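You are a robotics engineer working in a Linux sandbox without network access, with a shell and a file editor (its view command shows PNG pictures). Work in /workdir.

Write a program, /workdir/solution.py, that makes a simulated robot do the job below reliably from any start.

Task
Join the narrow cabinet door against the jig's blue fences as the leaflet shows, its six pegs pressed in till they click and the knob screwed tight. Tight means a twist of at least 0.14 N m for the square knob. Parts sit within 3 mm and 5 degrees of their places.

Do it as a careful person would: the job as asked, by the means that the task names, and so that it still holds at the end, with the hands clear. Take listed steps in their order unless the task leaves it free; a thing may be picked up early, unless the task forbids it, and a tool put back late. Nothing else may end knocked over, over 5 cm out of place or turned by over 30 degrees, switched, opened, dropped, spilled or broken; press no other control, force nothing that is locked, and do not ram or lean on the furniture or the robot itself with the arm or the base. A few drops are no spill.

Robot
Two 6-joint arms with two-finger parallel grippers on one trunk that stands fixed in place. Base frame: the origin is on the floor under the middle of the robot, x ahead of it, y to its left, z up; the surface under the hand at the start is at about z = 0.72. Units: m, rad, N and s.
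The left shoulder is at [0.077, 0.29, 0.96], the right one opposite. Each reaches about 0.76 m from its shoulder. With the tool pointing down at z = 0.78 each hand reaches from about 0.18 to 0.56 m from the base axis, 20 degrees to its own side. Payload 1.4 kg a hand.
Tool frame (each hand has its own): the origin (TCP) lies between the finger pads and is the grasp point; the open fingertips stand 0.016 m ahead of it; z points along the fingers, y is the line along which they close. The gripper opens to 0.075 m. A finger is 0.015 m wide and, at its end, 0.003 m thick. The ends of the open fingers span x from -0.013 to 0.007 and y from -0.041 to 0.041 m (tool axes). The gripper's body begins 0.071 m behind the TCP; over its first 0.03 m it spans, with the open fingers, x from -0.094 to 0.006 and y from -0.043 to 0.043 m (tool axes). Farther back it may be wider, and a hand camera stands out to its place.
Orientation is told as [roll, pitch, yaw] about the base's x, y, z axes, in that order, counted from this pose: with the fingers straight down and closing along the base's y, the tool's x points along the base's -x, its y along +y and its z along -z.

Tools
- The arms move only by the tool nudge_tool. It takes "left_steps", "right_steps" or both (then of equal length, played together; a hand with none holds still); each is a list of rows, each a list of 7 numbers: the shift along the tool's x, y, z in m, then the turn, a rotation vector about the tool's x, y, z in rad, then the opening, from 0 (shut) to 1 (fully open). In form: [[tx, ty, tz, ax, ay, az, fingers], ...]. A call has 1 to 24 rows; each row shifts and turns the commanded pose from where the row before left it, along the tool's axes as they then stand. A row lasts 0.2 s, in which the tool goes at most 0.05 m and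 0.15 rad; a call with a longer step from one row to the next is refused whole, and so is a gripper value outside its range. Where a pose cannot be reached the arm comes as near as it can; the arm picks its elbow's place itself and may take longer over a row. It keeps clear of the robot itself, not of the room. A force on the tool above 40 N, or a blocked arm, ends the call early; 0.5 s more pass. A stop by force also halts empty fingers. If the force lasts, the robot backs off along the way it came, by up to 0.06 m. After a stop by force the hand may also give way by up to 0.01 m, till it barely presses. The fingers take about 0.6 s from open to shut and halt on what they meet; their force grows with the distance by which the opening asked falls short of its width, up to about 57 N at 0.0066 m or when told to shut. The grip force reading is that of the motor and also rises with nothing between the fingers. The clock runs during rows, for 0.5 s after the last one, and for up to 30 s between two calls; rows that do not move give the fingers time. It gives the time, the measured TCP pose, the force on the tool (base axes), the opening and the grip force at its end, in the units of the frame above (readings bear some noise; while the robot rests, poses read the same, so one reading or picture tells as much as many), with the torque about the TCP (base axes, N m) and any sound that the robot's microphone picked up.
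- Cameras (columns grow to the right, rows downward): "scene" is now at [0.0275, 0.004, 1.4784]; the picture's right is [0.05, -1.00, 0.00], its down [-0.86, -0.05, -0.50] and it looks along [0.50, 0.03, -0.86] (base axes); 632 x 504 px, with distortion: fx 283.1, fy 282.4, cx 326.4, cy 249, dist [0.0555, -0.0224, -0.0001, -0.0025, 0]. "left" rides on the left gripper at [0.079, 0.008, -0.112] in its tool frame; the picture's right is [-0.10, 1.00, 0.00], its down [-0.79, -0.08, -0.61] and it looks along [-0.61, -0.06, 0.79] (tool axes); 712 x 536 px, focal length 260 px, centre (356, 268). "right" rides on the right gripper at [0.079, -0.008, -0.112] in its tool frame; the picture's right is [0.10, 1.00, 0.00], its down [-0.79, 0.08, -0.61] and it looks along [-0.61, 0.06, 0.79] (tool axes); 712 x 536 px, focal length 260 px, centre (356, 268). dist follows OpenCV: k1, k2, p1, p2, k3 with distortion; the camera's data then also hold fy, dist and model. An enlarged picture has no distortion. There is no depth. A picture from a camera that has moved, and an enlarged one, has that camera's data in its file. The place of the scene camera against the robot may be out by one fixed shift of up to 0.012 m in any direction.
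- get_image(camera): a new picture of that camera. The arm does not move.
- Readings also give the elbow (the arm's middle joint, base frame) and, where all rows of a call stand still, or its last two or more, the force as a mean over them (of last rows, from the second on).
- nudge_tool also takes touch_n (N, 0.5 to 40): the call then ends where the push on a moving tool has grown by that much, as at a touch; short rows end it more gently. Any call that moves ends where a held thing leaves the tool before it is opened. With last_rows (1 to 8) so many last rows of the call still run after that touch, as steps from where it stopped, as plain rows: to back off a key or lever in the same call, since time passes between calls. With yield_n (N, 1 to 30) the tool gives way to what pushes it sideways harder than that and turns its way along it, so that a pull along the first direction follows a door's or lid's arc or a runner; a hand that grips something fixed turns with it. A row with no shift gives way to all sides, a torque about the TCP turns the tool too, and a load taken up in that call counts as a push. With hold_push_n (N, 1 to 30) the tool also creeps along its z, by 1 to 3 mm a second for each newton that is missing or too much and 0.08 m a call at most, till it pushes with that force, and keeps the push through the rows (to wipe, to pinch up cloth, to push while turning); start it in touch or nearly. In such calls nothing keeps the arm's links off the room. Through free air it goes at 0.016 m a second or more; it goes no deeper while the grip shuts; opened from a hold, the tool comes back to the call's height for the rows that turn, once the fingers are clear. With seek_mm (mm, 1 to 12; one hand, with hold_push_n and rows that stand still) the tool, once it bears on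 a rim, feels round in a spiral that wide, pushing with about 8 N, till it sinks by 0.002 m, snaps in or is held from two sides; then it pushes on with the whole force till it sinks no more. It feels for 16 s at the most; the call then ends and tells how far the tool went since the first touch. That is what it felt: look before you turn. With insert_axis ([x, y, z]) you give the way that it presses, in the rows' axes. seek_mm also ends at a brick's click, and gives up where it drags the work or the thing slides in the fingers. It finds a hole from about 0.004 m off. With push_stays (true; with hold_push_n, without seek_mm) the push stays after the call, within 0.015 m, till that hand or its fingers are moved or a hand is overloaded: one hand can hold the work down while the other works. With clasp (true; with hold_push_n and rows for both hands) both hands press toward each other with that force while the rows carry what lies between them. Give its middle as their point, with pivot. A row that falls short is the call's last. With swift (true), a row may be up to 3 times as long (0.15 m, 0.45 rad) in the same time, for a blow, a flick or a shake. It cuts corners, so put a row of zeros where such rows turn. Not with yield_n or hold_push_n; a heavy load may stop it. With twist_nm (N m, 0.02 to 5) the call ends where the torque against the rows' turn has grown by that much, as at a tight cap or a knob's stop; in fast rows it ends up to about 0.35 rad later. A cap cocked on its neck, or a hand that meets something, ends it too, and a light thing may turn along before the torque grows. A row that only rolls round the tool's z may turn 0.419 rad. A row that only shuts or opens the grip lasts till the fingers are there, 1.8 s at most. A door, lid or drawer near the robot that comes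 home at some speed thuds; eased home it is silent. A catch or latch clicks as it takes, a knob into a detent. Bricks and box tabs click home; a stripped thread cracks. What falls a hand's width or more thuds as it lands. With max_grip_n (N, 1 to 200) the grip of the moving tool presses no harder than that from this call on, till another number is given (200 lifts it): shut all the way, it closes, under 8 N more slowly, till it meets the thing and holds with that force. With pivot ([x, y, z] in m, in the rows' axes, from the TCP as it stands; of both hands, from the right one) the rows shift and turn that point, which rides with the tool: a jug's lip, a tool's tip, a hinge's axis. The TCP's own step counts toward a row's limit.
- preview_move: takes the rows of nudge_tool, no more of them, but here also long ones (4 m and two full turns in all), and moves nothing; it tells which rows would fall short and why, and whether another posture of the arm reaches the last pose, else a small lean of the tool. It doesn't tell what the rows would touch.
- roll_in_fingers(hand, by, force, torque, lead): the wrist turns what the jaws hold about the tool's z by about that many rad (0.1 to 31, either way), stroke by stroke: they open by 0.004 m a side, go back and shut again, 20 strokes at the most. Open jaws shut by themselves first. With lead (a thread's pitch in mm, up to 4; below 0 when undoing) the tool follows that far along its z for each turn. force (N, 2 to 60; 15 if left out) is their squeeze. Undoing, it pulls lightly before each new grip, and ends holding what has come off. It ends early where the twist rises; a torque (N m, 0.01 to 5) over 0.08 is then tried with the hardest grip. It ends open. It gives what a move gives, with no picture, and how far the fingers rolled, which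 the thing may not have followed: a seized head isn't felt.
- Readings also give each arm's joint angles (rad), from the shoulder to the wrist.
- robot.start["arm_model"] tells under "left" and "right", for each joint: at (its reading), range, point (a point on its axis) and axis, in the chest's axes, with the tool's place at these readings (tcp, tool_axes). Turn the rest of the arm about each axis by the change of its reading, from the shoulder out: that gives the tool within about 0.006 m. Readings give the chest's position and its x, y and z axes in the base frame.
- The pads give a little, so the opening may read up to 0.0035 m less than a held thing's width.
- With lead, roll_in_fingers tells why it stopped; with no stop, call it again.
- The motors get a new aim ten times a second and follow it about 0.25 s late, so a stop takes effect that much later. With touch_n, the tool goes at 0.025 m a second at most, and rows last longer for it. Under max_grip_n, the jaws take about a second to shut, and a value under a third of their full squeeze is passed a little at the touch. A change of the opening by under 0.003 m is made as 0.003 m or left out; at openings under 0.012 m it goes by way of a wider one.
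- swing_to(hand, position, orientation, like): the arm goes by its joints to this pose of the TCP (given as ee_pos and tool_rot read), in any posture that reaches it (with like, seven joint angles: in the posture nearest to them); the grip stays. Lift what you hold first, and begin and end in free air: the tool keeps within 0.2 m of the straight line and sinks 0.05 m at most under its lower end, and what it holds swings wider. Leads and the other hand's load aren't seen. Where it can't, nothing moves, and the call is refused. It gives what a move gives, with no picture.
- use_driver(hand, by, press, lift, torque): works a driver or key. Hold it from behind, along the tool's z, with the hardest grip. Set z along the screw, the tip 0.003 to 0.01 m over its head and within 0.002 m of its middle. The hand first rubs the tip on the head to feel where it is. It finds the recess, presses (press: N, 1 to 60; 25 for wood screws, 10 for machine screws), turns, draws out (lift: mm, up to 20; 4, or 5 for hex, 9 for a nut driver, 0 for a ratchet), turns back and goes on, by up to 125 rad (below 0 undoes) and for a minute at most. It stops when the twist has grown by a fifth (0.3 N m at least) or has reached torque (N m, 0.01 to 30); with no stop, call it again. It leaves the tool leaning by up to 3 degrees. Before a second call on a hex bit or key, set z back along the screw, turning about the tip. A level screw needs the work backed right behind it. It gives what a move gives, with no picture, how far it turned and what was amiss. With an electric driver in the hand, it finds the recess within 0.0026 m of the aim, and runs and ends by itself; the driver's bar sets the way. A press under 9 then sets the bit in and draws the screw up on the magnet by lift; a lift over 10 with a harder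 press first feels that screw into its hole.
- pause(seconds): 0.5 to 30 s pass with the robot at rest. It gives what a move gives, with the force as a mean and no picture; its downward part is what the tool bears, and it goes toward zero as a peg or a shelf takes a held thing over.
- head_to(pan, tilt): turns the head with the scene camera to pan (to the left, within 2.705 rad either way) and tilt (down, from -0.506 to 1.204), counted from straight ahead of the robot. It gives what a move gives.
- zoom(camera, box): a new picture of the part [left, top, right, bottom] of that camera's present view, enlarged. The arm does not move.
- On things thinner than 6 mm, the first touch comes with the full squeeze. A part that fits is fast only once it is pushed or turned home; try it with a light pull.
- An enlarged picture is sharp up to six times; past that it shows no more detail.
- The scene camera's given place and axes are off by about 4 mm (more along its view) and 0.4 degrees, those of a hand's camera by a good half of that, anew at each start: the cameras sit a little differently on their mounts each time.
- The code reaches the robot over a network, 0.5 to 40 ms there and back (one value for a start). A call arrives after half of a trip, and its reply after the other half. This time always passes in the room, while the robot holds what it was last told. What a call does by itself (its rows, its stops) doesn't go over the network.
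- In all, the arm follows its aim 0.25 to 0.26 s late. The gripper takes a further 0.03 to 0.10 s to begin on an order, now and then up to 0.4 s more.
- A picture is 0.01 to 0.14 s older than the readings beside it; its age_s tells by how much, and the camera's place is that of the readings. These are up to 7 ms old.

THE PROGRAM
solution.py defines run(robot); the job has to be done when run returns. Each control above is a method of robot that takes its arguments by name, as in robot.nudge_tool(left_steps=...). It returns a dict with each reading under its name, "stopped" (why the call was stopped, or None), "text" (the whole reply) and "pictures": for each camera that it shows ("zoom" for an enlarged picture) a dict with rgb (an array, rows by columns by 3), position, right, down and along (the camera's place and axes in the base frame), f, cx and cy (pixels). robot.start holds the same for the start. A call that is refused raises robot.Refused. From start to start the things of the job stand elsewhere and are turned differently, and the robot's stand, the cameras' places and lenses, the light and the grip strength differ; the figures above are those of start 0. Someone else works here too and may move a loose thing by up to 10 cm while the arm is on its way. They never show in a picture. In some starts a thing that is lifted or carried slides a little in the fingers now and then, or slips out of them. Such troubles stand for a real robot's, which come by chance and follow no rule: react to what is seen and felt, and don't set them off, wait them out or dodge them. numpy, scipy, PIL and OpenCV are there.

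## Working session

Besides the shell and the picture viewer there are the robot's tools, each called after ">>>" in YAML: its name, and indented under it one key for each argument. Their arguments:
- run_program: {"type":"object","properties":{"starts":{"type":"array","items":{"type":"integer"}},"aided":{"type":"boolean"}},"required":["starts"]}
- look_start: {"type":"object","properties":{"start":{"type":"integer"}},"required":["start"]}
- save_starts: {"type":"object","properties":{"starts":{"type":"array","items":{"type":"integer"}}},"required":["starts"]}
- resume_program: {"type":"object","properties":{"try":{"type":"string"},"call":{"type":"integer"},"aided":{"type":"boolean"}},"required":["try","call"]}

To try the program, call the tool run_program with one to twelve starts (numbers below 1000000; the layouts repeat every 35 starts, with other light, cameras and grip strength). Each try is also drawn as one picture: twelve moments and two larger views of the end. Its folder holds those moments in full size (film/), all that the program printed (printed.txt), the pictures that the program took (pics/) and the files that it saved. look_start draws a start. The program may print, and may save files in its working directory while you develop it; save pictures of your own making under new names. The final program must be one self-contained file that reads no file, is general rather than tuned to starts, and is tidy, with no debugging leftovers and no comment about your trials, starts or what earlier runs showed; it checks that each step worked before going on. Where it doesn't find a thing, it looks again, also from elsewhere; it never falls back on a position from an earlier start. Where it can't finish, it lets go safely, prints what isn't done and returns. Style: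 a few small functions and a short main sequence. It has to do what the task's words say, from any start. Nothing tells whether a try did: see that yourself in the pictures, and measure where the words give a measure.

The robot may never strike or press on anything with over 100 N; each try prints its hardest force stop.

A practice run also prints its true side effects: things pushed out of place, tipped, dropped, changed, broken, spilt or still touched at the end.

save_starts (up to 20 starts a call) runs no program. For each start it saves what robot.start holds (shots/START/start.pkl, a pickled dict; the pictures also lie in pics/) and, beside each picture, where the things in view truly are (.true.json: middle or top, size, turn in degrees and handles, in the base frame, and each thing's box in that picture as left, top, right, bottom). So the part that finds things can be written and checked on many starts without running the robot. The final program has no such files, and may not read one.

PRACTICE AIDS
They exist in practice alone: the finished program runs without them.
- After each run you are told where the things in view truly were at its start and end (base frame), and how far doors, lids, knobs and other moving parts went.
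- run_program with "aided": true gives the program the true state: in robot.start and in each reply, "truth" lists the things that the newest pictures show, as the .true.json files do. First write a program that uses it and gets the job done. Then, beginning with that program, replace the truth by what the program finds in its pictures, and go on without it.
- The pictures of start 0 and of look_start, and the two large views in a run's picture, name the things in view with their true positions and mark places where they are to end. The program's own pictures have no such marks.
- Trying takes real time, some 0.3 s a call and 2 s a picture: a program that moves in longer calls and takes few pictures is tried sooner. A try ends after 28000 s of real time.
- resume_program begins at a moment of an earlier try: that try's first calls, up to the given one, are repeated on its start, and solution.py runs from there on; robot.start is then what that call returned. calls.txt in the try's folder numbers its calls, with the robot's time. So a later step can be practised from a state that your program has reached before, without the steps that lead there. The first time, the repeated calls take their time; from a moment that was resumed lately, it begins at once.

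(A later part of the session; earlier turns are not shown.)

```bash
cd /workdir; cat src/50_bench.py src/60_carry.py
```

```text
# ---------------------------------------------------------------- the bench and what lies on it

PARTS = ["stile", "stile", "rail", "rail", "knob rail", "panel", "panel", "knob", "holder"] + ["peg"] * 6
TIP_SIDES = [(5.5, 16), (-5.2, 15), (-23.2, -6), (-70, -61), (6, -61), (6, -6)]


def finger_points():
    """Points on the edges of the finger on the +y side when shut, with the room that each needs."""
    corners = np.array([(x, np.interp(-z, (-16, 6, 61), (3.2, 6, 26)), z) for x, z in TIP_SIDES])
    shares = [np.linspace(0, 1, n, endpoint=False)[:, None] for n in (4, 8, 6, 1, 6, 8)]
    outer = np.vstack([a + (b - a) * share for a, b, share in zip(corners, np.roll(corners, -1, 0), shares)])
    points = np.vstack([outer, outer * (1, 0, 1)]) / 1000
    return points, np.interp(-points[:, 2], (0, 0.05), (0.0, 0.003))


FINGER_POINTS, FINGER_ROOM = finger_points()
BODY_POINTS = np.array([(x, y, z) for x in (-94, -60, -25, 6) for y in np.linspace(-43, 43, 7) for z in (-71, -101)]) / 1000
STALK_POINTS = np.array([(79, 0, -114), (60, 0, -119), (40, 0, -124), (20, 0, -129), (-44, 0, -140), (-44, 0, -190)]) / 1000
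STALK_ROOM = [0.017, 0.01, 0.01, 0.01, 0.045, 0.055]


def hand_points(opening):
    finger = FINGER_POINTS + (0, opening / 2, 0)
    return (np.vstack([finger, finger * (1, -1, 1), BODY_POINTS, STALK_POINTS]),
            np.r_[FINGER_ROOM, FINGER_ROOM, np.full(len(BODY_POINTS), 0.003), STALK_ROOM])


def clearance(poses, points, room, things):
    """For each pose, the least gap between the points that ride on it and the things; up to 3 cm."""
    gaps = np.full(len(poses), 0.03)
    for thing in things:
        relative = inverse(thing.pose) @ poses
        near = np.flatnonzero(thing.shape.distance(relative[:, :3, 3]) < norm(points).max() + 0.06)
        spots = apply(relative[near], points)
        rooms = np.broadcast_to(room, spots.shape[:2])
        low, high = thing.shape.bounds
        rows, columns = np.nonzero(np.maximum(low - spots, spots - high).max(-1) - rooms < 0.03)
        np.minimum.at(gaps, near[rows], thing.shape.distance(spots[rows, columns]) - rooms[rows, columns])
    return gaps


def block(kind, *bounds):
    return Thing(kind, np.eye(4), Shape([box(*np.multiply(bounds, 1000))], step=500))


class Bench:
    """What is known about the table, the things on it and the arms."""

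    def __init__(self, robot):
        self.robot, self.arms = robot, [Arm(robot, "left"), Arm(robot, "right")]
        self.loose, self.joined, self.active = [], [], None
        for arm in self.arms:
            arm.swing(arm.parking)
        robot.head_to(pan=0.0, tilt=1.04)
        picture = self.head_picture()
        view = Overview(picture, picture.told, [TRUNK])
        self.jig = view.find_jig()
        if self.jig.match < 0.6:
            raise Trouble("the jig is not in sight")
        self.leaflet, self.head = view.find_leaflet(self.jig), view.camera
        self.front = view.table_edge(apply(self.jig.pose, (-0.19, -0.165, 0)), (-1, 0, 0))[0]
        self.left = view.table_edge(apply(self.jig.pose, (-0.05, 0.05, 0)), (0, 1, 0))[1]
        self.furnish()
        self.find_loose(Overview(picture, self.head, [TRUNK, self.leaflet]))

    def furnish(self):
        self.table = block("table", -1, 2, -2, 2, 0, TABLE)
        self.furniture = [self.leaflet, block("chest", self.jig.place[0] - 0.14, 2, self.left, 2, 0, TABLE + 0.125),
                          block("trunk", -1, 0.15, -0.42, 0.42, 0.86, 0.94)]

    @property
    def things(self):
        """All that stands on the table."""
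        return [thing for thing in (self.jig, *self.joined, *self.loose) if all(thing is not arm.held for arm in self.arms)]

    def head_picture(self):
        whole = Picture(self.robot.get_image(camera="scene")["pictures"]["scene"])
        tiles = []
        for xs, ys in itertools.product(((0.17, 0.45), (0.45, 0.83)), ((-0.6, -0.19), (-0.19, 0.19), (0.19, 0.6))):
            pixels = whole.pixels(whole.told, box(*xs, *ys, TABLE, TABLE))
            middle = (pixels.min(0) + pixels.max(0)) / 2
            half = whole.size / 2 * ((np.ptp(pixels, axis=0) + 8) / whole.size).max()
            tiles.append(self.robot.zoom(camera="scene", box=np.r_[middle - half, middle + half].tolist())["pictures"]["zoom"])
        return mosaic(tiles)

    def missing(self):
        return list((Counter(PARTS) - Counter(thing.kind for thing in self.joined + self.loose)).elements())

    def find_loose(self, view):
        missing = self.missing()
        self.loose += view.find_parts([kind for kind in missing if kind != "peg"], self.things)
        self.loose += view.find_pegs(missing.count("peg"), self.things)

    def survey(self):
        """Forgets where the loose things were and looks for them anew."""
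        self.use(None)
        self.loose = []
        self.find_loose(Overview(self.head_picture(), self.head, [TRUNK, self.leaflet]))

    def use(self, arm):
        """Only one arm at a time is over the table."""
        if self.active not in (None, arm):
            other, here = self.active, self.active.pose
            other.follow(other.solve(straight(here, shifted(here, UP * max(0.0, TABLE + 0.16 - here[2, 3]))), other.q)[0], 0.8)
            other.swing(other.parking)
        self.active = arm

    def gaps(self, tools, opening, ignore=(), held=None, hold=None):
        """How far the hand, and what it holds, stays from everything at each of these poses."""
        obstacles = [thing for thing in self.things + self.furniture if all(thing is not other for other in (held, *ignore))]
        gaps = clearance(tools, *hand_points(opening), obstacles + [self.table])
        if held is not None:
            gaps = np.minimum(gaps, clearance(tools, apply(inverse(hold), held.shape.skin), 0.0, obstacles + [self.table]))
        return gaps

    def travel(self, arm, target):
        """Lifts the hand just enough to pass over everything, and brings it to the target."""
        self.use(arm)
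        here, best = arm.pose, (0.0, None)
        if arm.solve(target)[1] > 0.003:
            raise Trouble("the place is out of reach")
        for lift in (0.0, 0.015, 0.03, 0.05, 0.08, 0.12, 0.18):
            ends = [shifted(T, UP * max(0.0, min(here[2, 3], target[2, 3]) + lift - T[2, 3])) for T in (here, target)]
            up, down = arm.solve(straight(here, ends[0]), arm.q)[0], arm.solve(straight(ends[1], target))[0]
            across = np.linspace(up[-1], down[0], int(np.abs(down[0] - up[-1]).max() / 0.025) + 2)
            tools = arm.true(across)[0]
            tools[:, 2, 3] = np.maximum(tools[:, 2, 3], np.linspace(tools[0, 2, 3], tools[-1, 2, 3], len(tools)))
            path = np.vstack([up, arm.solve(tools, across, 5)[0], down])
            tools = arm.true(path)[0]
            gaps = self.gaps(tools, max(arm.opening, arm.width), held=arm.held, hold=arm.hold)
            gap = gaps[len(up):-len(down)].min()
            legs_free = gaps[:len(up)].min() > min(0, gaps[0]) - 0.002 and gaps[-len(down):].min() > 0
            if legs_free and gap > best[0] and np.abs(np.diff(path, axis=0)).max() < 0.3:
                best = gap, path
            if best[0] > 0.012:
                break
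        if best[0] < 0.002:
            raise Trouble("there is no free way")
        if not arm.follow(best[1], 0.6 if arm.held else 0.9):
            raise Trouble("the hand was stopped on its way")

    def look(self, arm, focus=None, root=FIXED, close=None):
        """Fits the things in the hand's picture, and in one enlarged around the close points; the arm learns from it.

        Tells how well the focus matched.
        """
        self.picture = arm.picture()
        pictures = [self.picture] + ([] if close is None else [arm.picture(close, 0.012)])
        tool, loose = arm.pose, [(focus, root)] if focus else []
        for thing in self.things:
            seen = self.picture.within(self.picture.pixels(tool @ arm.mount, apply(thing.pose, thing.shape.points))).mean()
            size = thing.shape.radius * self.picture.f / norm(thing.place - tool[:3, 3])
            if thing is not focus and seen > 0.05 and size > 20:
                loose.append((thing, FIXED))
        cover = [self.leaflet, *gripper_things(tool, arm.width)]
        if arm.held:
            arm.held.pose = tool @ inverse(arm.hold)
            cover.append(arm.held)
        rough = Fit(pictures, tool, arm.mount, arm.doubt(arm.q), loose, cover).search()
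        loose = [(thing, root if thing in (focus, self.jig) else self.looseness(thing)) for thing, root in loose]
        fit = Fit(pictures, tool, arm.mount, arm.doubt(arm.q), loose, cover)
        fit.guess[:len(rough.guess)] = rough.guess
        fit.refine()
        debug("look", fit, arm, focus)
        if fit.overall < 0.45:
            return 0.0
        arm.learn(arm.q, fit)
        if focus and fit.matches[0] > 0.45:
            focus.pose = fit.poses()[1]
        return fit.matches[0] if focus else fit.overall

    def looseness(self, thing):
        shift = 0.0005 if thing in self.joined else 0.001
        return sliding(shift, min(0.03, 0.6 * shift / thing.shape.radius))

    def calibrate(self, arm):
        """A few looks at the jig from different sides teach the arm its errors."""
        middle = apply(self.jig.pose, (-0.11, -0.165 + 0.04 * arm.sign, 0))
        ahead = np.arctan2(*(middle - arm.pivots[0])[1::-1])
        views = [((-0.05, 0, 0.17), 0, 12), ((-0.02, 0.05, 0.11), -0.7, 25), ((-0.05, -0.05, 0.1), 0.7, 15),
                 ((-0.03, 0, 0.08), 0, 30)]
        mounted, good = False, 0
        for offset, yaw, tilt in views * 2:
            targets = np.array([pose(middle + offset, tool_axes(ahead + yaw, (tilt + more) * DEG)) for more in range(0, 31, 5)])
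            self.travel(arm, targets[(strain(self, arm, targets, 0.075, []) + 0.2 * np.arange(len(targets))).argmin()])
            mounted = mounted or arm.find_mount()
            good += self.look(arm) > 0.6
            if mounted and good == len(views):
                return
        raise Trouble(f"the {arm.side} camera does not match what it sees")

# ---------------------------------------------------------------- picking up and putting down

HOVER = 0.035
SQUEEZE = 35
LYING = pose((0, 0, 0.007), turn((0, -np.pi / 2, 0)))
TILTS = np.r_[-40, -37, -33, -28, -20:41:10, 45, 50, 54] * DEG
Grip = namedtuple("Grip", "hold width opening cost")


@functools.cache
def pinch(tilt, depth):
    """A point of the pad near its tip and this high above its lowest corner, from the tool's origin."""
    axes = tool_axes(0, tilt)
    corners = np.array([(x, 0, z) for x, z in TIP_SIDES]) @ axes.T / 1000
    level = corners[:, 2].min() + depth
    back, front = sorted((a + (b - a) * (level - a[2]) / (b[2] - a[2]) for a, b in zip(corners, np.roll(corners, 1, 0))
                          if (a[2] < level) != (b[2] < level)), key=lambda end: end @ axes[:, 2])
    return front + (back - front) * min(0.5, 0.007 / norm(back - front))


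def hand_at(point, yaw, tilt, depth):
    return pose(point - turn((0, 0, yaw)) @ pinch(tilt, depth), tool_axes(yaw, tilt))


def grip_spots(thing):
    """Where the fingers may meet the thing: point, the way they point, its width, the pads' depth, and a cost."""
    half, quarter = np.pi, np.pi / 2
    if thing.kind == "peg" and abs(thing.pose[2, 2]) > 0.7:
        return [(thing.place + 0.0005 * UP, k * 15 * DEG, 0.014, 0.004, 0) for k in range(24)]
    if thing.kind == "peg":
        along = np.arctan2(-thing.pose[1, 2], -thing.pose[0, 2])
        return [(apply(thing.pose, (0, 0, 0.001)), along + k * 15 * DEG, 0.014, 0.0056, 0) for k in (0, 12)] + [
            (apply(thing.pose, (0, 0, -0.006)), along + k * quarter, 0.022, 0.0056, 12) for k in (1, 3)] + [
            (thing.place, along + k * 15 * DEG, 0.018, 0.0056, 15 + abs(wrap(k, 12))) for k in range(24) if 0 < abs(wrap(k, 12)) < 5]
    spots = {"stile": [((0, y, 0.01), quarter, 0.042, 0.007, abs(y) * 40) for y in (0, -0.025, 0.025)],
             "panel": [((0, y, 0.01), quarter, 0.058, 0.0075, abs(y) * 30) for y in (0, -0.02, 0.02)],
             "knob": [((0, 0, 0.021), yaw, 0.03, 0.007, 0) for yaw in (0, quarter)]}.get(
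        thing.kind, [((0, 0, 0.01), 0, 0.04, 0.007, 0)])
    return [(apply(thing.pose, point), heading(thing.pose) + yaw + flip + skew * DEG, width + abs(skew) / 2000, depth,
             cost + (skew != 0) * 15 + abs(skew) / 5)
            for point, yaw, width, depth, cost in spots for flip in (0, half)
            for skew in ((0,) if thing.kind in ("stile", "panel") else (0, -15, 15, -30, 30))]


def grips_of(thing):
    back, play = inverse(thing.pose), 0.007 if thing.kind == "peg" else 0.011
    return [Grip(back @ hand_at(point, yaw, tilt, depth), width, width + play, cost + (tilt - 0.3) ** 2 / 2)
            for point, yaw, width, depth, cost in grip_spots(thing) for tilt in TILTS]


def strain(bench, arm, tools, opening, ignore):
    """A cost for having the hand at each of these poses: endless out of reach or in collision."""
    costs = np.full(len(tools), np.inf)
    wrists = apply(tools, [(-0.044, 0, -0.19)])[:, 0]
    some = np.flatnonzero((norm(wrists - arm.pivots[0]) < 0.64) & (tools[:, 2, 2] < -0.4))
    if len(some):
        q, miss = arm.solve(tools[some])
        some, q = some[miss < 3e-4], q[miss < 3e-4]
    if len(some):
        miss = arm.solve(shifted(tools[some], (HOVER + 0.01) * UP), q, 6)[1]
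        some, q = some[miss < 3e-4], q[miss < 3e-4]
    if len(some):
        slack = np.minimum(q - arm.limits[0], arm.limits[1] - q)
        gaps = bench.gaps(tools[some], opening, ignore)
        costs[some] = np.where(gaps > 0, 4 * np.exp(-slack / 0.12).sum(1) + 12 * np.exp(-gaps.clip(0) / 0.001), np.inf)
    return costs


def strains(bench, arm, thing, grips, places):
    """The strain of each grip (rows) with the thing at each place (columns)."""
    costs = np.full((len(grips), len(places)), np.inf)
    for opening in {grip.opening for grip in grips}:
        rows = [k for k, grip in enumerate(grips) if grip.opening == opening]
        tools = places[None] @ np.array([grips[k].hold for k in rows])[:, None]
        costs[rows] = strain(bench, arm, tools.reshape(-1, 4, 4), opening, [thing]).reshape(len(rows), -1)
    return costs


def as_peg_hold(hold):
    """The hold on a peg, turned about the peg so that it lies with the fingers level and from above."""
    hold = flat(0, 0, 0, np.pi / 2 - np.arctan2(hold[1, 1], hold[0, 1])) @ hold
    return hold if hold[0, 2] < 0 else flat(0, 0, 0, np.pi) @ hold


class Route:
    """Ways to bring a thing of some kind to one of the goals, if need be by putting it down and taking it anew."""

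    def __init__(self, bench, kind, goals, goal_costs=0.0):
        self.bench, self.kind, self.goals, self.goal_costs = bench, kind, np.array(goals), goal_costs

    def to_goals(self, arm, thing, grips):
        costs = np.full((len(grips), len(self.goals)), np.inf)
        exact = [k for k, grip in enumerate(grips) if grip.cost < 10]
        costs[exact] = strains(self.bench, arm, thing, [grips[k] for k in exact], self.goals)
        return costs + self.goal_costs

    def stops(self, thing):
        """Free places in front of the jig, and for each what it costs to go on from there."""
        bench, rest = self.bench, LYING if self.kind == "peg" else np.eye(4)
        spots = itertools.product(np.arange(max(bench.front + 0.05, 0.25), bench.jig.place[0] - 0.03, 0.04),
                                  np.arange(-0.2, min(0.21, bench.left - 0.08), 0.05))
        period = {"peg": 2 * np.pi, "stile": 2 * np.pi, "knob": np.pi / 2}.get(self.kind, np.pi)
        others = [other for other in bench.things if other is not thing]
        places = np.array([flat(x, y, TABLE, yaw) @ rest for x, y in spots for yaw in np.arange(0, 2 * np.pi, np.pi / 6)])
        places = places[clearance(places, thing.shape.skin, 0.0, others + bench.furniture) > 0.018]
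        model = Thing(self.kind, flat(0, 0, TABLE) @ rest)
        grips, onward = grips_of(model), np.full(len(places), np.inf)
        for arm in bench.arms:
            costs = self.to_goals(arm, thing, grips).min(1) + [grip.cost for grip in grips]
            best = [k for k in np.argsort(costs)[:8] if costs[k] < np.inf]
            if best:
                there = strains(bench, arm, thing, [grips[k] for k in best], places) + costs[best, None]
                onward = np.minimum(onward, there.min(0))
        return places, np.minimum(onward, 100 + 50 * norm(places[:, :2, 3] - (0.33, 0)))

    def first_grip(self):
        """The arm, thing and grip that begin the easiest way."""
        options = []
        for thing, arm in itertools.product(self.bench.loose, self.bench.arms):
            if thing.kind == self.kind:
                grips = grips_of(thing)
                costs = strains(self.bench, arm, thing, grips, thing.pose[None])[:, 0] + [grip.cost for grip in grips]
                best = [k for k in np.argsort(costs)[:40] if costs[k] < np.inf]
                grips = [self.as_held(grips[k]) for k in best], [grips[k] for k in best]
                if best:
                    options.append((arm, thing, *grips, costs[best], self.to_goals(arm, thing, grips[0]).min(1)))
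        if not options:
            raise Trouble(f"no {self.kind} is in reach")
        if min((costs + onward).min() for *_, costs, onward in options) > 18:
            places, onward = self.stops(options[0][1])
            places, onward = places[np.argsort(onward)[:120]], np.sort(onward)[:120]
            for arm, thing, held, _, _, direct in options:
                by_stop = (strains(self.bench, arm, thing, held[:12], places) + onward).min(1) + 10
                direct[:12] = np.minimum(direct[:12], by_stop)
        arm, thing, _, grips, costs, onward = min(options, key=lambda o: (o[4] + o[5].clip(max=999)).min())
        debug("plan", self.kind, arm.side, (costs + onward.clip(max=999)).min(), costs[(costs + onward.clip(max=999)).argmin()])
        return arm, thing, grips[(costs + onward.clip(max=999)).argmin()]

    def as_held(self, grip):
        standing = self.kind == "peg" and grip.cost < 10
        return grip._replace(hold=as_peg_hold(grip.hold)) if standing else grip

    def fetch(self):
        """Gives the arm that then holds such a thing, and the goal that it reaches best."""
        for _ in range(6):
            arm, thing, grip = self.first_grip()
            if not pick(self.bench, arm, thing, grip):
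                continue
            held = [grip._replace(hold=arm.hold)]
            costs = self.to_goals(arm, thing, held)[0]
            if costs.min() < 18:
                return arm, self.goals[costs.argmin()]
            places, onward = self.stops(thing)
            onward = onward + strains(self.bench, arm, thing, held, places)[0]
            if costs.min() < onward.min() + 10:
                return arm, self.goals[costs.argmin()]
            put_down(self.bench, arm, places[onward.argmin()] if onward.min() < np.inf else arm.origin)
        raise Trouble(f"the {self.kind} could not be brought into reach")


def lower(arm, target, point=(0, 0, 0)):
    """Straight down towards the target, up to a halt just above it."""
    above = shifted(target, 0.005 * UP)
    if not arm.move(above, pace=0.3, touch_n=16):
        raise Trouble("the hand met something on its way down")
    arm.settle(above, point, 0.0008, 2)


def pick(bench, arm, thing, grip):
    """Takes the thing and lifts it; tells False if a close look shows that it lies otherwise than planned."""
    planned = thing.pose @ grip.hold
    arm.opening = min(0.075, grip.opening + 0.016)
    bench.travel(arm, shifted(planned, (HOVER + 0.01) * UP))
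    if thing.kind == "peg":
        find_peg_again(bench, arm, thing)
    else:
        find_again(bench, arm, thing)
    target = thing.pose @ grip.hold
    change = twist_to(planned, target)
    if norm(change[:3]) > 0.008 or norm(change[3:]) > 0.25:
        return False
    gaps = [bench.gaps(target[None], grip.opening + extra, [thing])[0] for extra in (0, 0.005, 0.01)]
    arm.opening = min(0.075, grip.opening + 0.005 * (np.array(gaps[1:]) > min(gaps[0], 0.002) - 1e-4).sum())
    arm.move(shifted(target, 0.025 * UP))
    lower(arm, shifted(target, 0.007 * UP) if thing.kind == "peg" else target)
    if thing.kind == "peg":
        bench.look(arm, thing, sliding(0.001, 0.05 * (abs(thing.pose[2, 2]) < 0.7)), apply(thing.pose, thing.shape.points))
        target = thing.pose @ grip.hold
    arm.shift(arm.miss(target), touch_n=12)
    arm.settle(target, tolerance=0.0007, tries=2)
    debug("grasp", arm, thing, target)
    arm.grip(0.0, max_grip_n=SQUEEZE)
    arm.held, arm.hold, arm.origin = thing, inverse(thing.pose) @ arm.pose, thing.pose
    if thing.kind == "peg" and grip.cost < 10:
        arm.hold = as_peg_hold(arm.hold)
    arm.hold = arm.hold @ pose((0, inverse(arm.hold)[1, 3] - inverse(grip.hold)[1, 3], 0))
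    arm.move(shifted(arm.pose, HOVER * UP))
    check_hold(arm)
    return True


def find_again(bench, arm, thing):
    if bench.look(arm, thing, sliding(0.003, 0.0025 / thing.shape.radius)) < 0.45:
        raise Trouble(f"the {thing.kind} is not where it was")


def find_peg_again(bench, arm, peg):
    bench.look(arm)
    view = Overview(bench.picture, arm.pose @ arm.mount, gripper_things(arm.pose, arm.width))
    seen = view.peg_near(peg.place, [thing for thing in bench.things if thing is not peg])
    debug("peg", view, peg, seen)
    if seen.match < 0.6:
        raise Trouble("the peg is not where it was")
    if abs(seen.pose[2, 2]) > 0.7 and seen.pose[2, 2] * peg.pose[2, 2] > 0.7:
        seen.pose = pose(seen.place, peg.pose[:3, :3])
    peg.pose = seen.pose


def check_hold(arm):
    """Sees how the thing sits in the fingers."""
    thing = arm.held
    if arm.width < 0.003:
        arm.held = None
        raise Trouble(f"the {thing.kind} is not in the fingers")
    thing.pose = inverse(arm.hold)
    picture = arm.picture(apply(arm.pose @ thing.pose, thing.shape.points), 0.006)
    fingers = gripper_things(np.eye(4), arm.width)
    loose = 0.001 / thing.shape.radius
    for scale in (1, 4):
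        root = spread(0.001, 0.0005, 0.001, 0.3 * loose, max(0.025, loose), max(0.015, 0.3 * loose)) * scale
        fit = Fit([picture], np.eye(4), arm.mount, FIXED, [(thing, root)], fingers).search().refine()
        debug("hold", fit, arm, thing)
        if fit.matches[0] > 0.55:
            arm.hold = inverse(fit.poses()[1])
            return


def put_down(bench, arm, goal):
    thing = arm.held
    bench.travel(arm, shifted(goal @ arm.hold, (HOVER - 0.01) * UP))
    check_hold(arm)
    bench.look(arm)
    target, middle = goal @ arm.hold, inverse(arm.hold)[:3, 3]
    lower(arm, target, middle)
    arm.shift(arm.miss(target, middle) - 0.0005 * UP, touch_n=10)
    debug("put", arm, thing, goal)
    thing.pose = shifted(goal, -arm.miss(target, middle) * (1, 1, 0))
    let_go(arm)


def let_go(arm):
    arm.grip(arm.width + 0.008)
    arm.held = None
    arm.move(shifted(arm.pose, HOVER * UP))
```

```bash
cd /workdir; cat src/70_frame.py src/80_pegs.py src/89_work.py exp/util.py exp/e2.py; cat sim2.sh
```

```text
# ---------------------------------------------------------------- joining the frame

Slot = namedtuple("Slot", "kind x y yaw short aside")
SLOTS = [Slot("stile", -0.021, -0.165, 0, np.arange(0.016, 0.12, 0.02), 0.004),
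         Slot("rail", -0.065, -0.02, 0, (0.028, 0.04, 0.055), 0.011),
         Slot("panel", -0.065, -0.0925, 0, (0.019, 0.03, 0.045), 0.004),
         Slot("rail", -0.065, -0.165, 0, (0.055, 0.065), 0.001),
         Slot("panel", -0.065, -0.2375, 0, (0.019, 0.03, 0.045), 0.004),
         Slot("knob rail", -0.065, -0.31, 0, (0.055, 0.065), 0.001),
         Slot("stile", -0.109, -0.165, np.pi, (0.028,), 0.004)]
Face = namedtuple("Face", "reach top opening")
FRONTS = {"stile": Face(0.021, 0.019, 0.07), "panel": Face(0.029, 0.0113, 0.05), "rail": Face(0.0452, 0.0114, 0.013)}
SIDES = {"stile": Face(0.165, 0.019, 0.013), "panel": Face(0.052, 0.0127, 0.013), "rail": Face(0.02, 0.019, 0.013)}


def home_of(bench, slot):
    return bench.jig.pose @ flat(slot.x, slot.y, BOARD - TABLE, slot.yaw)


def offset(bench, part, slot):
    """How far the part lies beyond and to the left of its place, and by how much it is turned."""
    x, y, _ = apply(inverse(bench.jig.pose), part.place)
    return x - slot.x, y - slot.y, wrap(heading(part.pose) - heading(bench.jig.pose), np.pi)


def touching(face, way, tilt):
    """The hand's pose, from the middle of a part's foot, with the fingers on the face that is pushed this way."""
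    axes = tool_axes(0, tilt)
    fingers = hand_points(face.opening)[0][:2 * len(FINGER_POINTS)] @ axes.T
    floor = fingers[:, 2].min() - 0.003
    low = fingers[fingers[:, 2] < floor + face.top]
    contact = low[low @ way > (low @ way).max() - 0.0008].mean(0)
    return pose(-face.reach * way - (contact[0], contact[1], floor), axes)


def come_beside(bench, part, faces, way):
    """Lowers the fingers next to the part. Gives the arm, and its pose when it touches."""
    face = faces[part.kind.split()[-1]]
    holds = np.array([touching(face, way, tilt * DEG) for tilt in (41, 30, 48, 15)])
    along = bench.jig.pose[:3, :3] @ way

    def tools():
        askew = wrap(heading(part.pose) - heading(bench.jig.pose), np.pi)
        return shifted(pose(part.place, bench.jig.pose[:3, :3]) @ holds, np.cross(askew * UP, -face.reach * along))

    costs = np.array([strain(bench, arm, shifted(tools(), -0.005 * along), face.opening, [])
                      + strain(bench, arm, shifted(tools(), 0.03 * along), face.opening, bench.things)
                      + 2 * (arm is not bench.active) + np.arange(len(holds)) for arm in bench.arms])
    if costs.min() == np.inf:
        raise Trouble(f"the {part.kind} can't be pushed")
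    side, best = np.unravel_index(costs.argmin(), costs.shape)
    arm = bench.arms[side]
    arm.opening = face.opening
    bench.travel(arm, shifted(tools()[best], 0.025 * UP - 0.005 * along))
    find_again(bench, arm, part)
    target = shifted(tools()[best], -0.005 * along)
    lower(arm, target)
    arm.shift(arm.miss(target), touch_n=10)
    return arm, tools()[best]


def push_forward(bench, part, slot):
    forward = bench.jig.pose[:3, 0]
    arm, touch = come_beside(bench, part, FRONTS, np.array([1.0, 0, 0]))
    way = -offset(bench, part, slot)[0]
    arm.move(shifted(touch, (way + 0.001) * forward), pace=0.12, touch_n=18)
    short = arm.miss(shifted(touch, way * forward)) @ forward
    if short > -0.0005 and not arm.reply["stopped"]:
        arm.shift((short + 0.002) * forward, touch_n=10)
    debug("pushed", arm, twist_to(shifted(touch, way * forward), arm.pose))
    part.pose = shifted(part.pose, forward * np.clip(-arm.miss(touch) @ forward, 0, way))
    back = shifted(arm.pose, -0.005 * forward)
    arm.move(back, shifted(back, HOVER * UP - 0.015 * forward))
    find_again(bench, arm, part)


def nudge_aside(bench, part, slot, left):
    """The opening fingers shift the part till it lies this far to the left of its place."""
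    sign = np.sign(left - offset(bench, part, slot)[1])
    arm, _ = come_beside(bench, part, SIDES, np.array([0, sign, 0]))
    find_again(bench, arm, part)
    way = left - offset(bench, part, slot)[1]
    gap = clearance(arm.pose[None], *hand_points(arm.width), [part])[0]
    debug("nudge", part.kind, arm.side, way * 1000, gap * 1000)
    narrow = arm.opening
    arm.grip(arm.width + 2 * (gap + sign * way))
    arm.grip(narrow)
    part.pose = shifted(part.pose, way * bench.jig.pose[:3, 1])
    arm.move(shifted(arm.pose, 0.025 * UP))
    find_again(bench, arm, part)


def slide_home(bench, part, slot):
    """First sideways into line, then forward into the groove, till a look shows it in its place."""
    pushed = False
    for _ in range(7):
        beyond, left, askew = offset(bench, part, slot)
        debug("offset", part.kind, beyond * 1000, left * 1000, askew / DEG)
        lowest = -0.0022 if slot.kind.endswith("rail") or slot.yaw else -0.008
        if beyond < -0.01 and not lowest < left < 0.0005:
            nudge_aside(bench, part, slot, -0.0007)
        elif not pushed or beyond < -0.002 or abs(askew) * SIDES[part.kind.split()[-1]].reach > 0.002:
            push_forward(bench, part, slot)
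            pushed = True
        elif left < {"panel": -0.0008, "stile": -0.0015}.get(part.kind, -0.003):
            nudge_aside(bench, part, slot, 0.0012)
        else:
            return
    raise Trouble(f"the {part.kind} does not go home")


def lined_up(bench, slot):
    """The part that already lies on the board in front of this slot, if any."""
    for part in bench.loose:
        beyond, left, askew = offset(bench, part, slot)
        facing = slot.kind != "stile" or np.cos(heading(part.pose) - heading(home_of(bench, slot))) > 0
        if part.kind == slot.kind and facing and part.place[2] > TABLE + 0.006 and abs(askew) < 0.1:
            if -slot.short[-1] - 0.01 < beyond < 0.003 and -0.015 < left < 0.004:
                return part
    return None


def join(bench, slot):
    home, part = home_of(bench, slot), lined_up(bench, slot)
    if part is None:
        flips = (0,) if slot.kind == "stile" else (0, np.pi)
        goals = [shifted(home, bench.jig.pose[:3, :3] @ (-short, -slot.aside, 0)) @ flat(0, 0, 0, flip)
                 for short in slot.short for flip in flips]
        arm, goal = Route(bench, slot.kind, goals, 20 * np.repeat(slot.short, len(flips))).fetch()
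        part = arm.held
        put_down(bench, arm, goal)
        find_again(bench, arm, part)
    slide_home(bench, part, slot)
    part.pose = home
    bench.loose.remove(part)
    bench.joined.append(part)

# ---------------------------------------------------------------- the pegs

HOLES = [(x, y) for y in (-0.31, -0.165, -0.02) for x in (-0.03, -0.1)]
PEG_TIP = np.array([0, 0, -0.017])


def stile_at(bench, hole):
    """The stile with this hole, and the hole's mouth on it."""
    place = apply(bench.jig.pose, (*hole, DOOR_TOP - TABLE))
    return min(((part, mouth) for part in bench.joined for mouth in part.shape.holes),
               key=lambda pair: norm(apply(pair[0].pose, pair[1]) - place))


def line_up(bench, arm, goal, part, spot, tip):
    """Brings the held thing's tip to just above a spot of the part, by looks from close by."""
    for _ in range(5):
        target = pose(apply(part.pose, spot) + 0.003 * UP - tip, goal[:3, :3]) @ arm.hold
        point = apply(inverse(arm.hold), tip)
        arm.settle(target, point, 0.0004, 3)
        close = apply(part.pose, spot) + np.outer((0, 0.015), UP)
        if not bench.look(arm, part, sliding(0.0007, 0.002), close):
            raise Trouble(f"the {part.kind} is not where it was")
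        miss = apply(part.pose, spot) - apply(arm.pose, point)
        debug("line", miss * 1000)
        if norm(miss[:2]) < 0.0006:
            break
    return point


def insert_peg(bench, arm, goal, stile, mouth):
    """Sets the held peg into the hole, deep enough to stand, and lets go."""
    peg = arm.held
    bench.travel(arm, shifted(goal @ arm.hold, 0.025 * UP))
    bench.look(arm)
    for _ in range(4):
        check_hold(arm)
        arm.move(shifted(goal @ arm.hold, 0.011 * UP), pace=0.3, touch_n=12)
        tip = line_up(bench, arm, goal, stile, mouth, PEG_TIP)
        arm.shift(apply(stile.pose, mouth) - 0.008 * UP - apply(arm.pose, tip), pace=0.06, touch_n=10)
        check_hold(arm)
        bench.look(arm)
        at = apply(arm.pose @ inverse(arm.hold), PEG_TIP) - apply(stile.pose, mouth)
        debug("tip", at * 1000, (arm.pose @ inverse(arm.hold))[:3, 2], arm.force)
        if at[2] < -0.004 and norm(at[:2]) < 0.004:
            peg.pose = pose(apply(stile.pose, mouth) + (0.017 + at[2]) * UP)
            let_go(arm)
            return
        arm.shift((0.005 - at[2]) * UP)
    raise Trouble("the peg does not enter its hole")


def pressing_poses(point):
    """Poses of the shut hand with the fingers' lowest edge at the point, and a cost for each."""
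    fingers, options = hand_points(0.0)[0][:2 * len(FINGER_POINTS)], []
    for yaw, tilt in itertools.product(np.arange(-90, 91, 15) * DEG, np.arange(0, 46, 7.5) * DEG):
        spots = fingers @ tool_axes(yaw, tilt).T
        edge = spots[spots[:, 2] < spots[:, 2].min() + 0.0003].mean(0)
        options.append((pose(point - edge, tool_axes(yaw, tilt)), 2 * tilt))
    return map(np.array, zip(*options))


def press_peg(bench, peg, stile, mouth):
    """Presses on the standing peg's head till it sits on the stile."""
    for force in (28, 34, 38):
        tools, costs = pressing_poses(apply(stile.pose, mouth) + 0.01 * UP)
        costs = np.array([strain(bench, arm, tools, 0.0, [peg]) + costs + 2 * (arm is not bench.active) for arm in bench.arms])
        side, best = np.unravel_index(costs.argmin(), costs.shape)
        arm, seated = bench.arms[side], tools[best]
        arm.opening = 0.0
        bench.travel(arm, shifted(seated, 0.022 * UP))
        proud = peg_height(bench, arm, peg, stile, mouth)
        arm.settle(shifted(seated, (proud + 0.004) * UP))
        arm.shift(arm.miss(seated) - 0.014 * UP, pace=0.04, touch_n=force)
        debug("pressed", arm.side, arm.miss(seated) * 1000, arm.force, arm.reply.keys())
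        arm.move(shifted(arm.pose, 0.022 * UP))
        if peg_height(bench, arm, peg, stile, mouth) < 0.0008:
            return
    raise Trouble("the peg does not go home")


def peg_height(bench, arm, peg, stile, mouth):
    """How far the head of the peg in this hole stands off the stile."""
    peg.pose = pose((*apply(stile.pose, mouth)[:2], peg.place[2]))
    root = spread(0.0007, 0.0007, 0.004, 0.02, 0.02, 0)
    if bench.look(arm, peg, root, apply(peg.pose, peg.shape.points)) < 0.45:
        raise Trouble("the peg is not in its hole")
    debug("proud", (peg.place[2] - 0.005 - DOOR_TOP) * 1000)
    return peg.place[2] - 0.005 - DOOR_TOP


def set_peg(bench, hole):
    stile, mouth = stile_at(bench, hole)
    place = apply(stile.pose, mouth)
    peg = next((peg for peg in bench.loose if norm(peg.place - place - 0.008 * UP) < 0.008 and peg.pose[2, 2] > 0.9), None)
    if peg is None:
        goals = [flat(*place + 0.01 * UP, yaw) for yaw in np.arange(24) * 15 * DEG]
        arm, goal = Route(bench, "peg", goals).fetch()
        peg = arm.held
        insert_peg(bench, arm, goal, stile, mouth)
    press_peg(bench, peg, stile, mouth)
    bench.loose.remove(peg)
    bench.joined.append(peg)

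# ---------------------------------------------------------------- the job

def empty_hands(bench):
    """Puts back what a hand still holds, and frees the fingers."""
    for arm in bench.arms:
        if arm.held and arm.width < 0.003:
            arm.held = None
        if arm.held:
            put_down(bench, arm, arm.origin)


def attempt(bench, step, *arguments):
    """Does a step; after a mishap it looks at the table anew and tries again."""
    for tries_left in range(4, -1, -1):
        try:
            return step(bench, *arguments)
        except (Trouble, bench.robot.Refused):
            debug("trouble")
            if not tries_left:
                raise
        empty_hands(bench)
        bench.survey()

import pickle,time,traceback,sys
np.set_printoptions(precision=2,suppress=True,linewidth=200)
def overlay(fit,k=0):
    pic=fit.pictures[k]; im=pic.rgb.copy(); u=fit.project(pic,fit.visible())[0]
    for w in u: cv2.circle(im,(int(w[0]*16),int(w[1]*16)),10,(255,0,0),-1,cv2.LINE_AA,4)
    return im
COUNT=[0]; LOG=[]; CALLS=[0]
def save(name,im):
    COUNT[0]+=1; cv2.imwrite(f'o{COUNT[0]:03d}_{name}.jpg',im[...,::-1]); return COUNT[0]
def mm(t): return np.r_[t[:3]*1000,t[3:]/DEG].round(1)
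def log(*a):
    s=f'[{CALLS[0]}] '+' '.join(f'{x:.3f}' if isinstance(x,float) else str(x) for x in a)
    with open('log.txt','a') as f: f.write(s+'\n')
def debug(what,*a):
    if what=='look':
        fit,arm,focus=a; n=save('look',np.hstack([overlay(fit,k) for k in range(len(fit.pictures))])); P=fit.poses()
        log(f'o{n} look',arm.side,f'{fit.overall:.2f}','arm',mm(twist_to(fit.starts[0],P[0])),*([focus.kind,f'{fit.matches[0]:.2f}',mm(twist_to(fit.starts[1],P[1]))[[0,1,5]]] if focus else []))
    elif what=='hold':
        fit,arm,thing=a; n=save('hold',overlay(fit)); log(f'o{n} hold',thing.kind,f'{fit.matches[0]:.2f} w{arm.width*1000:.1f}',mm(twist_to(fit.starts[1],fit.poses()[1])))
    elif what=='grasp':
        arm,thing,target=a; log('grasp',arm.side,thing.kind,thing.place.round(3),'tilt',round(np.arcsin(-target[2,0])/DEG),'miss',mm(twist_to(target,arm.pose)),arm.force)
    elif what=='put':
        arm,thing,goal=a; log('put',arm.side,thing.kind,goal[:3,3].round(3),'miss',mm(twist_to(goal,arm.pose@inverse(arm.hold))),arm.force)
    elif what=='peg':
        view,peg,seen=a; f=Fit([view.picture],view.camera,np.eye(4),FIXED,[(seen,FIXED)]); n=save('peg',overlay(f)); log(f'o{n} peg {seen.match:.2f}',mm(twist_to(peg.pose,seen.pose)))
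    elif what=='shift':
        arm,by,before,step=a; log('  shift',(by*1000).round(1),'err',((arm.pose-before)[:3,3]*1000-by*1000).round(1),'dq',(step[:3]*1000).round(0),'q3 %.2f'%arm.q[2],arm.force)
    elif what=='trouble': log('TROUBLE',' < '.join(f.name for f in traceback.extract_tb(sys.exc_info()[2])[::-1]),repr(sys.exc_info()[1]))
    elif what=='pushed': log('pushed',mm(a[1]),a[0].force)
    else: log(what,*a)
class Counted:
    def __init__(s,r): s.r=r; s.start=r.start; s.Refused=r.Refused
    def __getattr__(s,n):
        f=getattr(s.r,n)
        def g(**k):
            CALLS[0]+=1; r=f(**k)
            extra=[l for l in r['text'].split('\n') if l and not l.split(':')[0].startswith(('left','right','time','chest','head','stops so'))] if n in('nudge_tool','roll_in_fingers','pause') else []
            if extra: log('   >',' | '.join(extra)[:260])
            return r
        return g
def checkpoint(b,name):
    th=lambda t:(t.kind,t.pose)
    d=dict(start={k:v for k,v in b.robot.start.items() if k!='truth'},jig=b.jig.pose,leaflet=b.leaflet.pose,head=b.head,front=b.front,left=b.left,loose=list(map(th,b.loose)),joined=list(map(th,b.joined)),
      active=b.arms.index(b.active) if b.active else None,arms=[{k:getattr(a,k) for k in 'errors covariance q opening read command mount width force taut'.split()} for a in b.arms],calls=CALLS[0])
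    pickle.dump(d,open(f'cp_{name}.pkl','wb')); log('CHECKPOINT',name)
def restore(robot,path):
    d=pickle.load(open(path,'rb')); r=Counted(robot); r.start=d['start']; CALLS[0]=d['calls']
    b=Bench.__new__(Bench); b.robot=r; b.arms=[Arm(r,'left'),Arm(r,'right')]
    for a,s in zip(b.arms,d['arms']): a.__dict__.update(s)
    b.jig,b.leaflet=Thing('jig',d['jig']),Thing('leaflet',d['leaflet']); b.head,b.front,b.left=d['head'],d['front'],d['left']
    b.loose,b.joined=[Thing(*t) for t in d['loose']],[Thing(*t) for t in d['joined']]; b.active=None if d['active'] is None else b.arms[d['active']]
    b.furnish(); return b
def run(robot):
    t0=time.time()
    try:
        b=Bench(Counted(robot)); log('missing',b.missing(),'front',b.front,'left',b.left,'jig',b.jig.place)
        for arm in b.arms: b.calibrate(arm)
        for slot in SLOTS:
            attempt(b,join,slot); log('JOINED',slot.kind,time.time()-t0)
        checkpoint(b,'frame'); b.use(None)
        print('done')
    except Exception as e:
        log(traceback.format_exc()); print('FAILED',repr(e))
export OMP_NUM_THREADS=1 OPENBLAS_NUM_THREADS=1
(timeout 570 python sim.py $1 "list(${2:-range(35)})[::2]" > /tmp/a.txt 2>&1 &  timeout 570 python sim.py $1 "list(${2:-range(35)})[1::2]" > /tmp/b.txt 2>&1; wait); cat /tmp/a.txt /tmp/b.txt | grep -v '^ *[~^]*$' | sort -n -s | cut -c1-${W:-200}
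```

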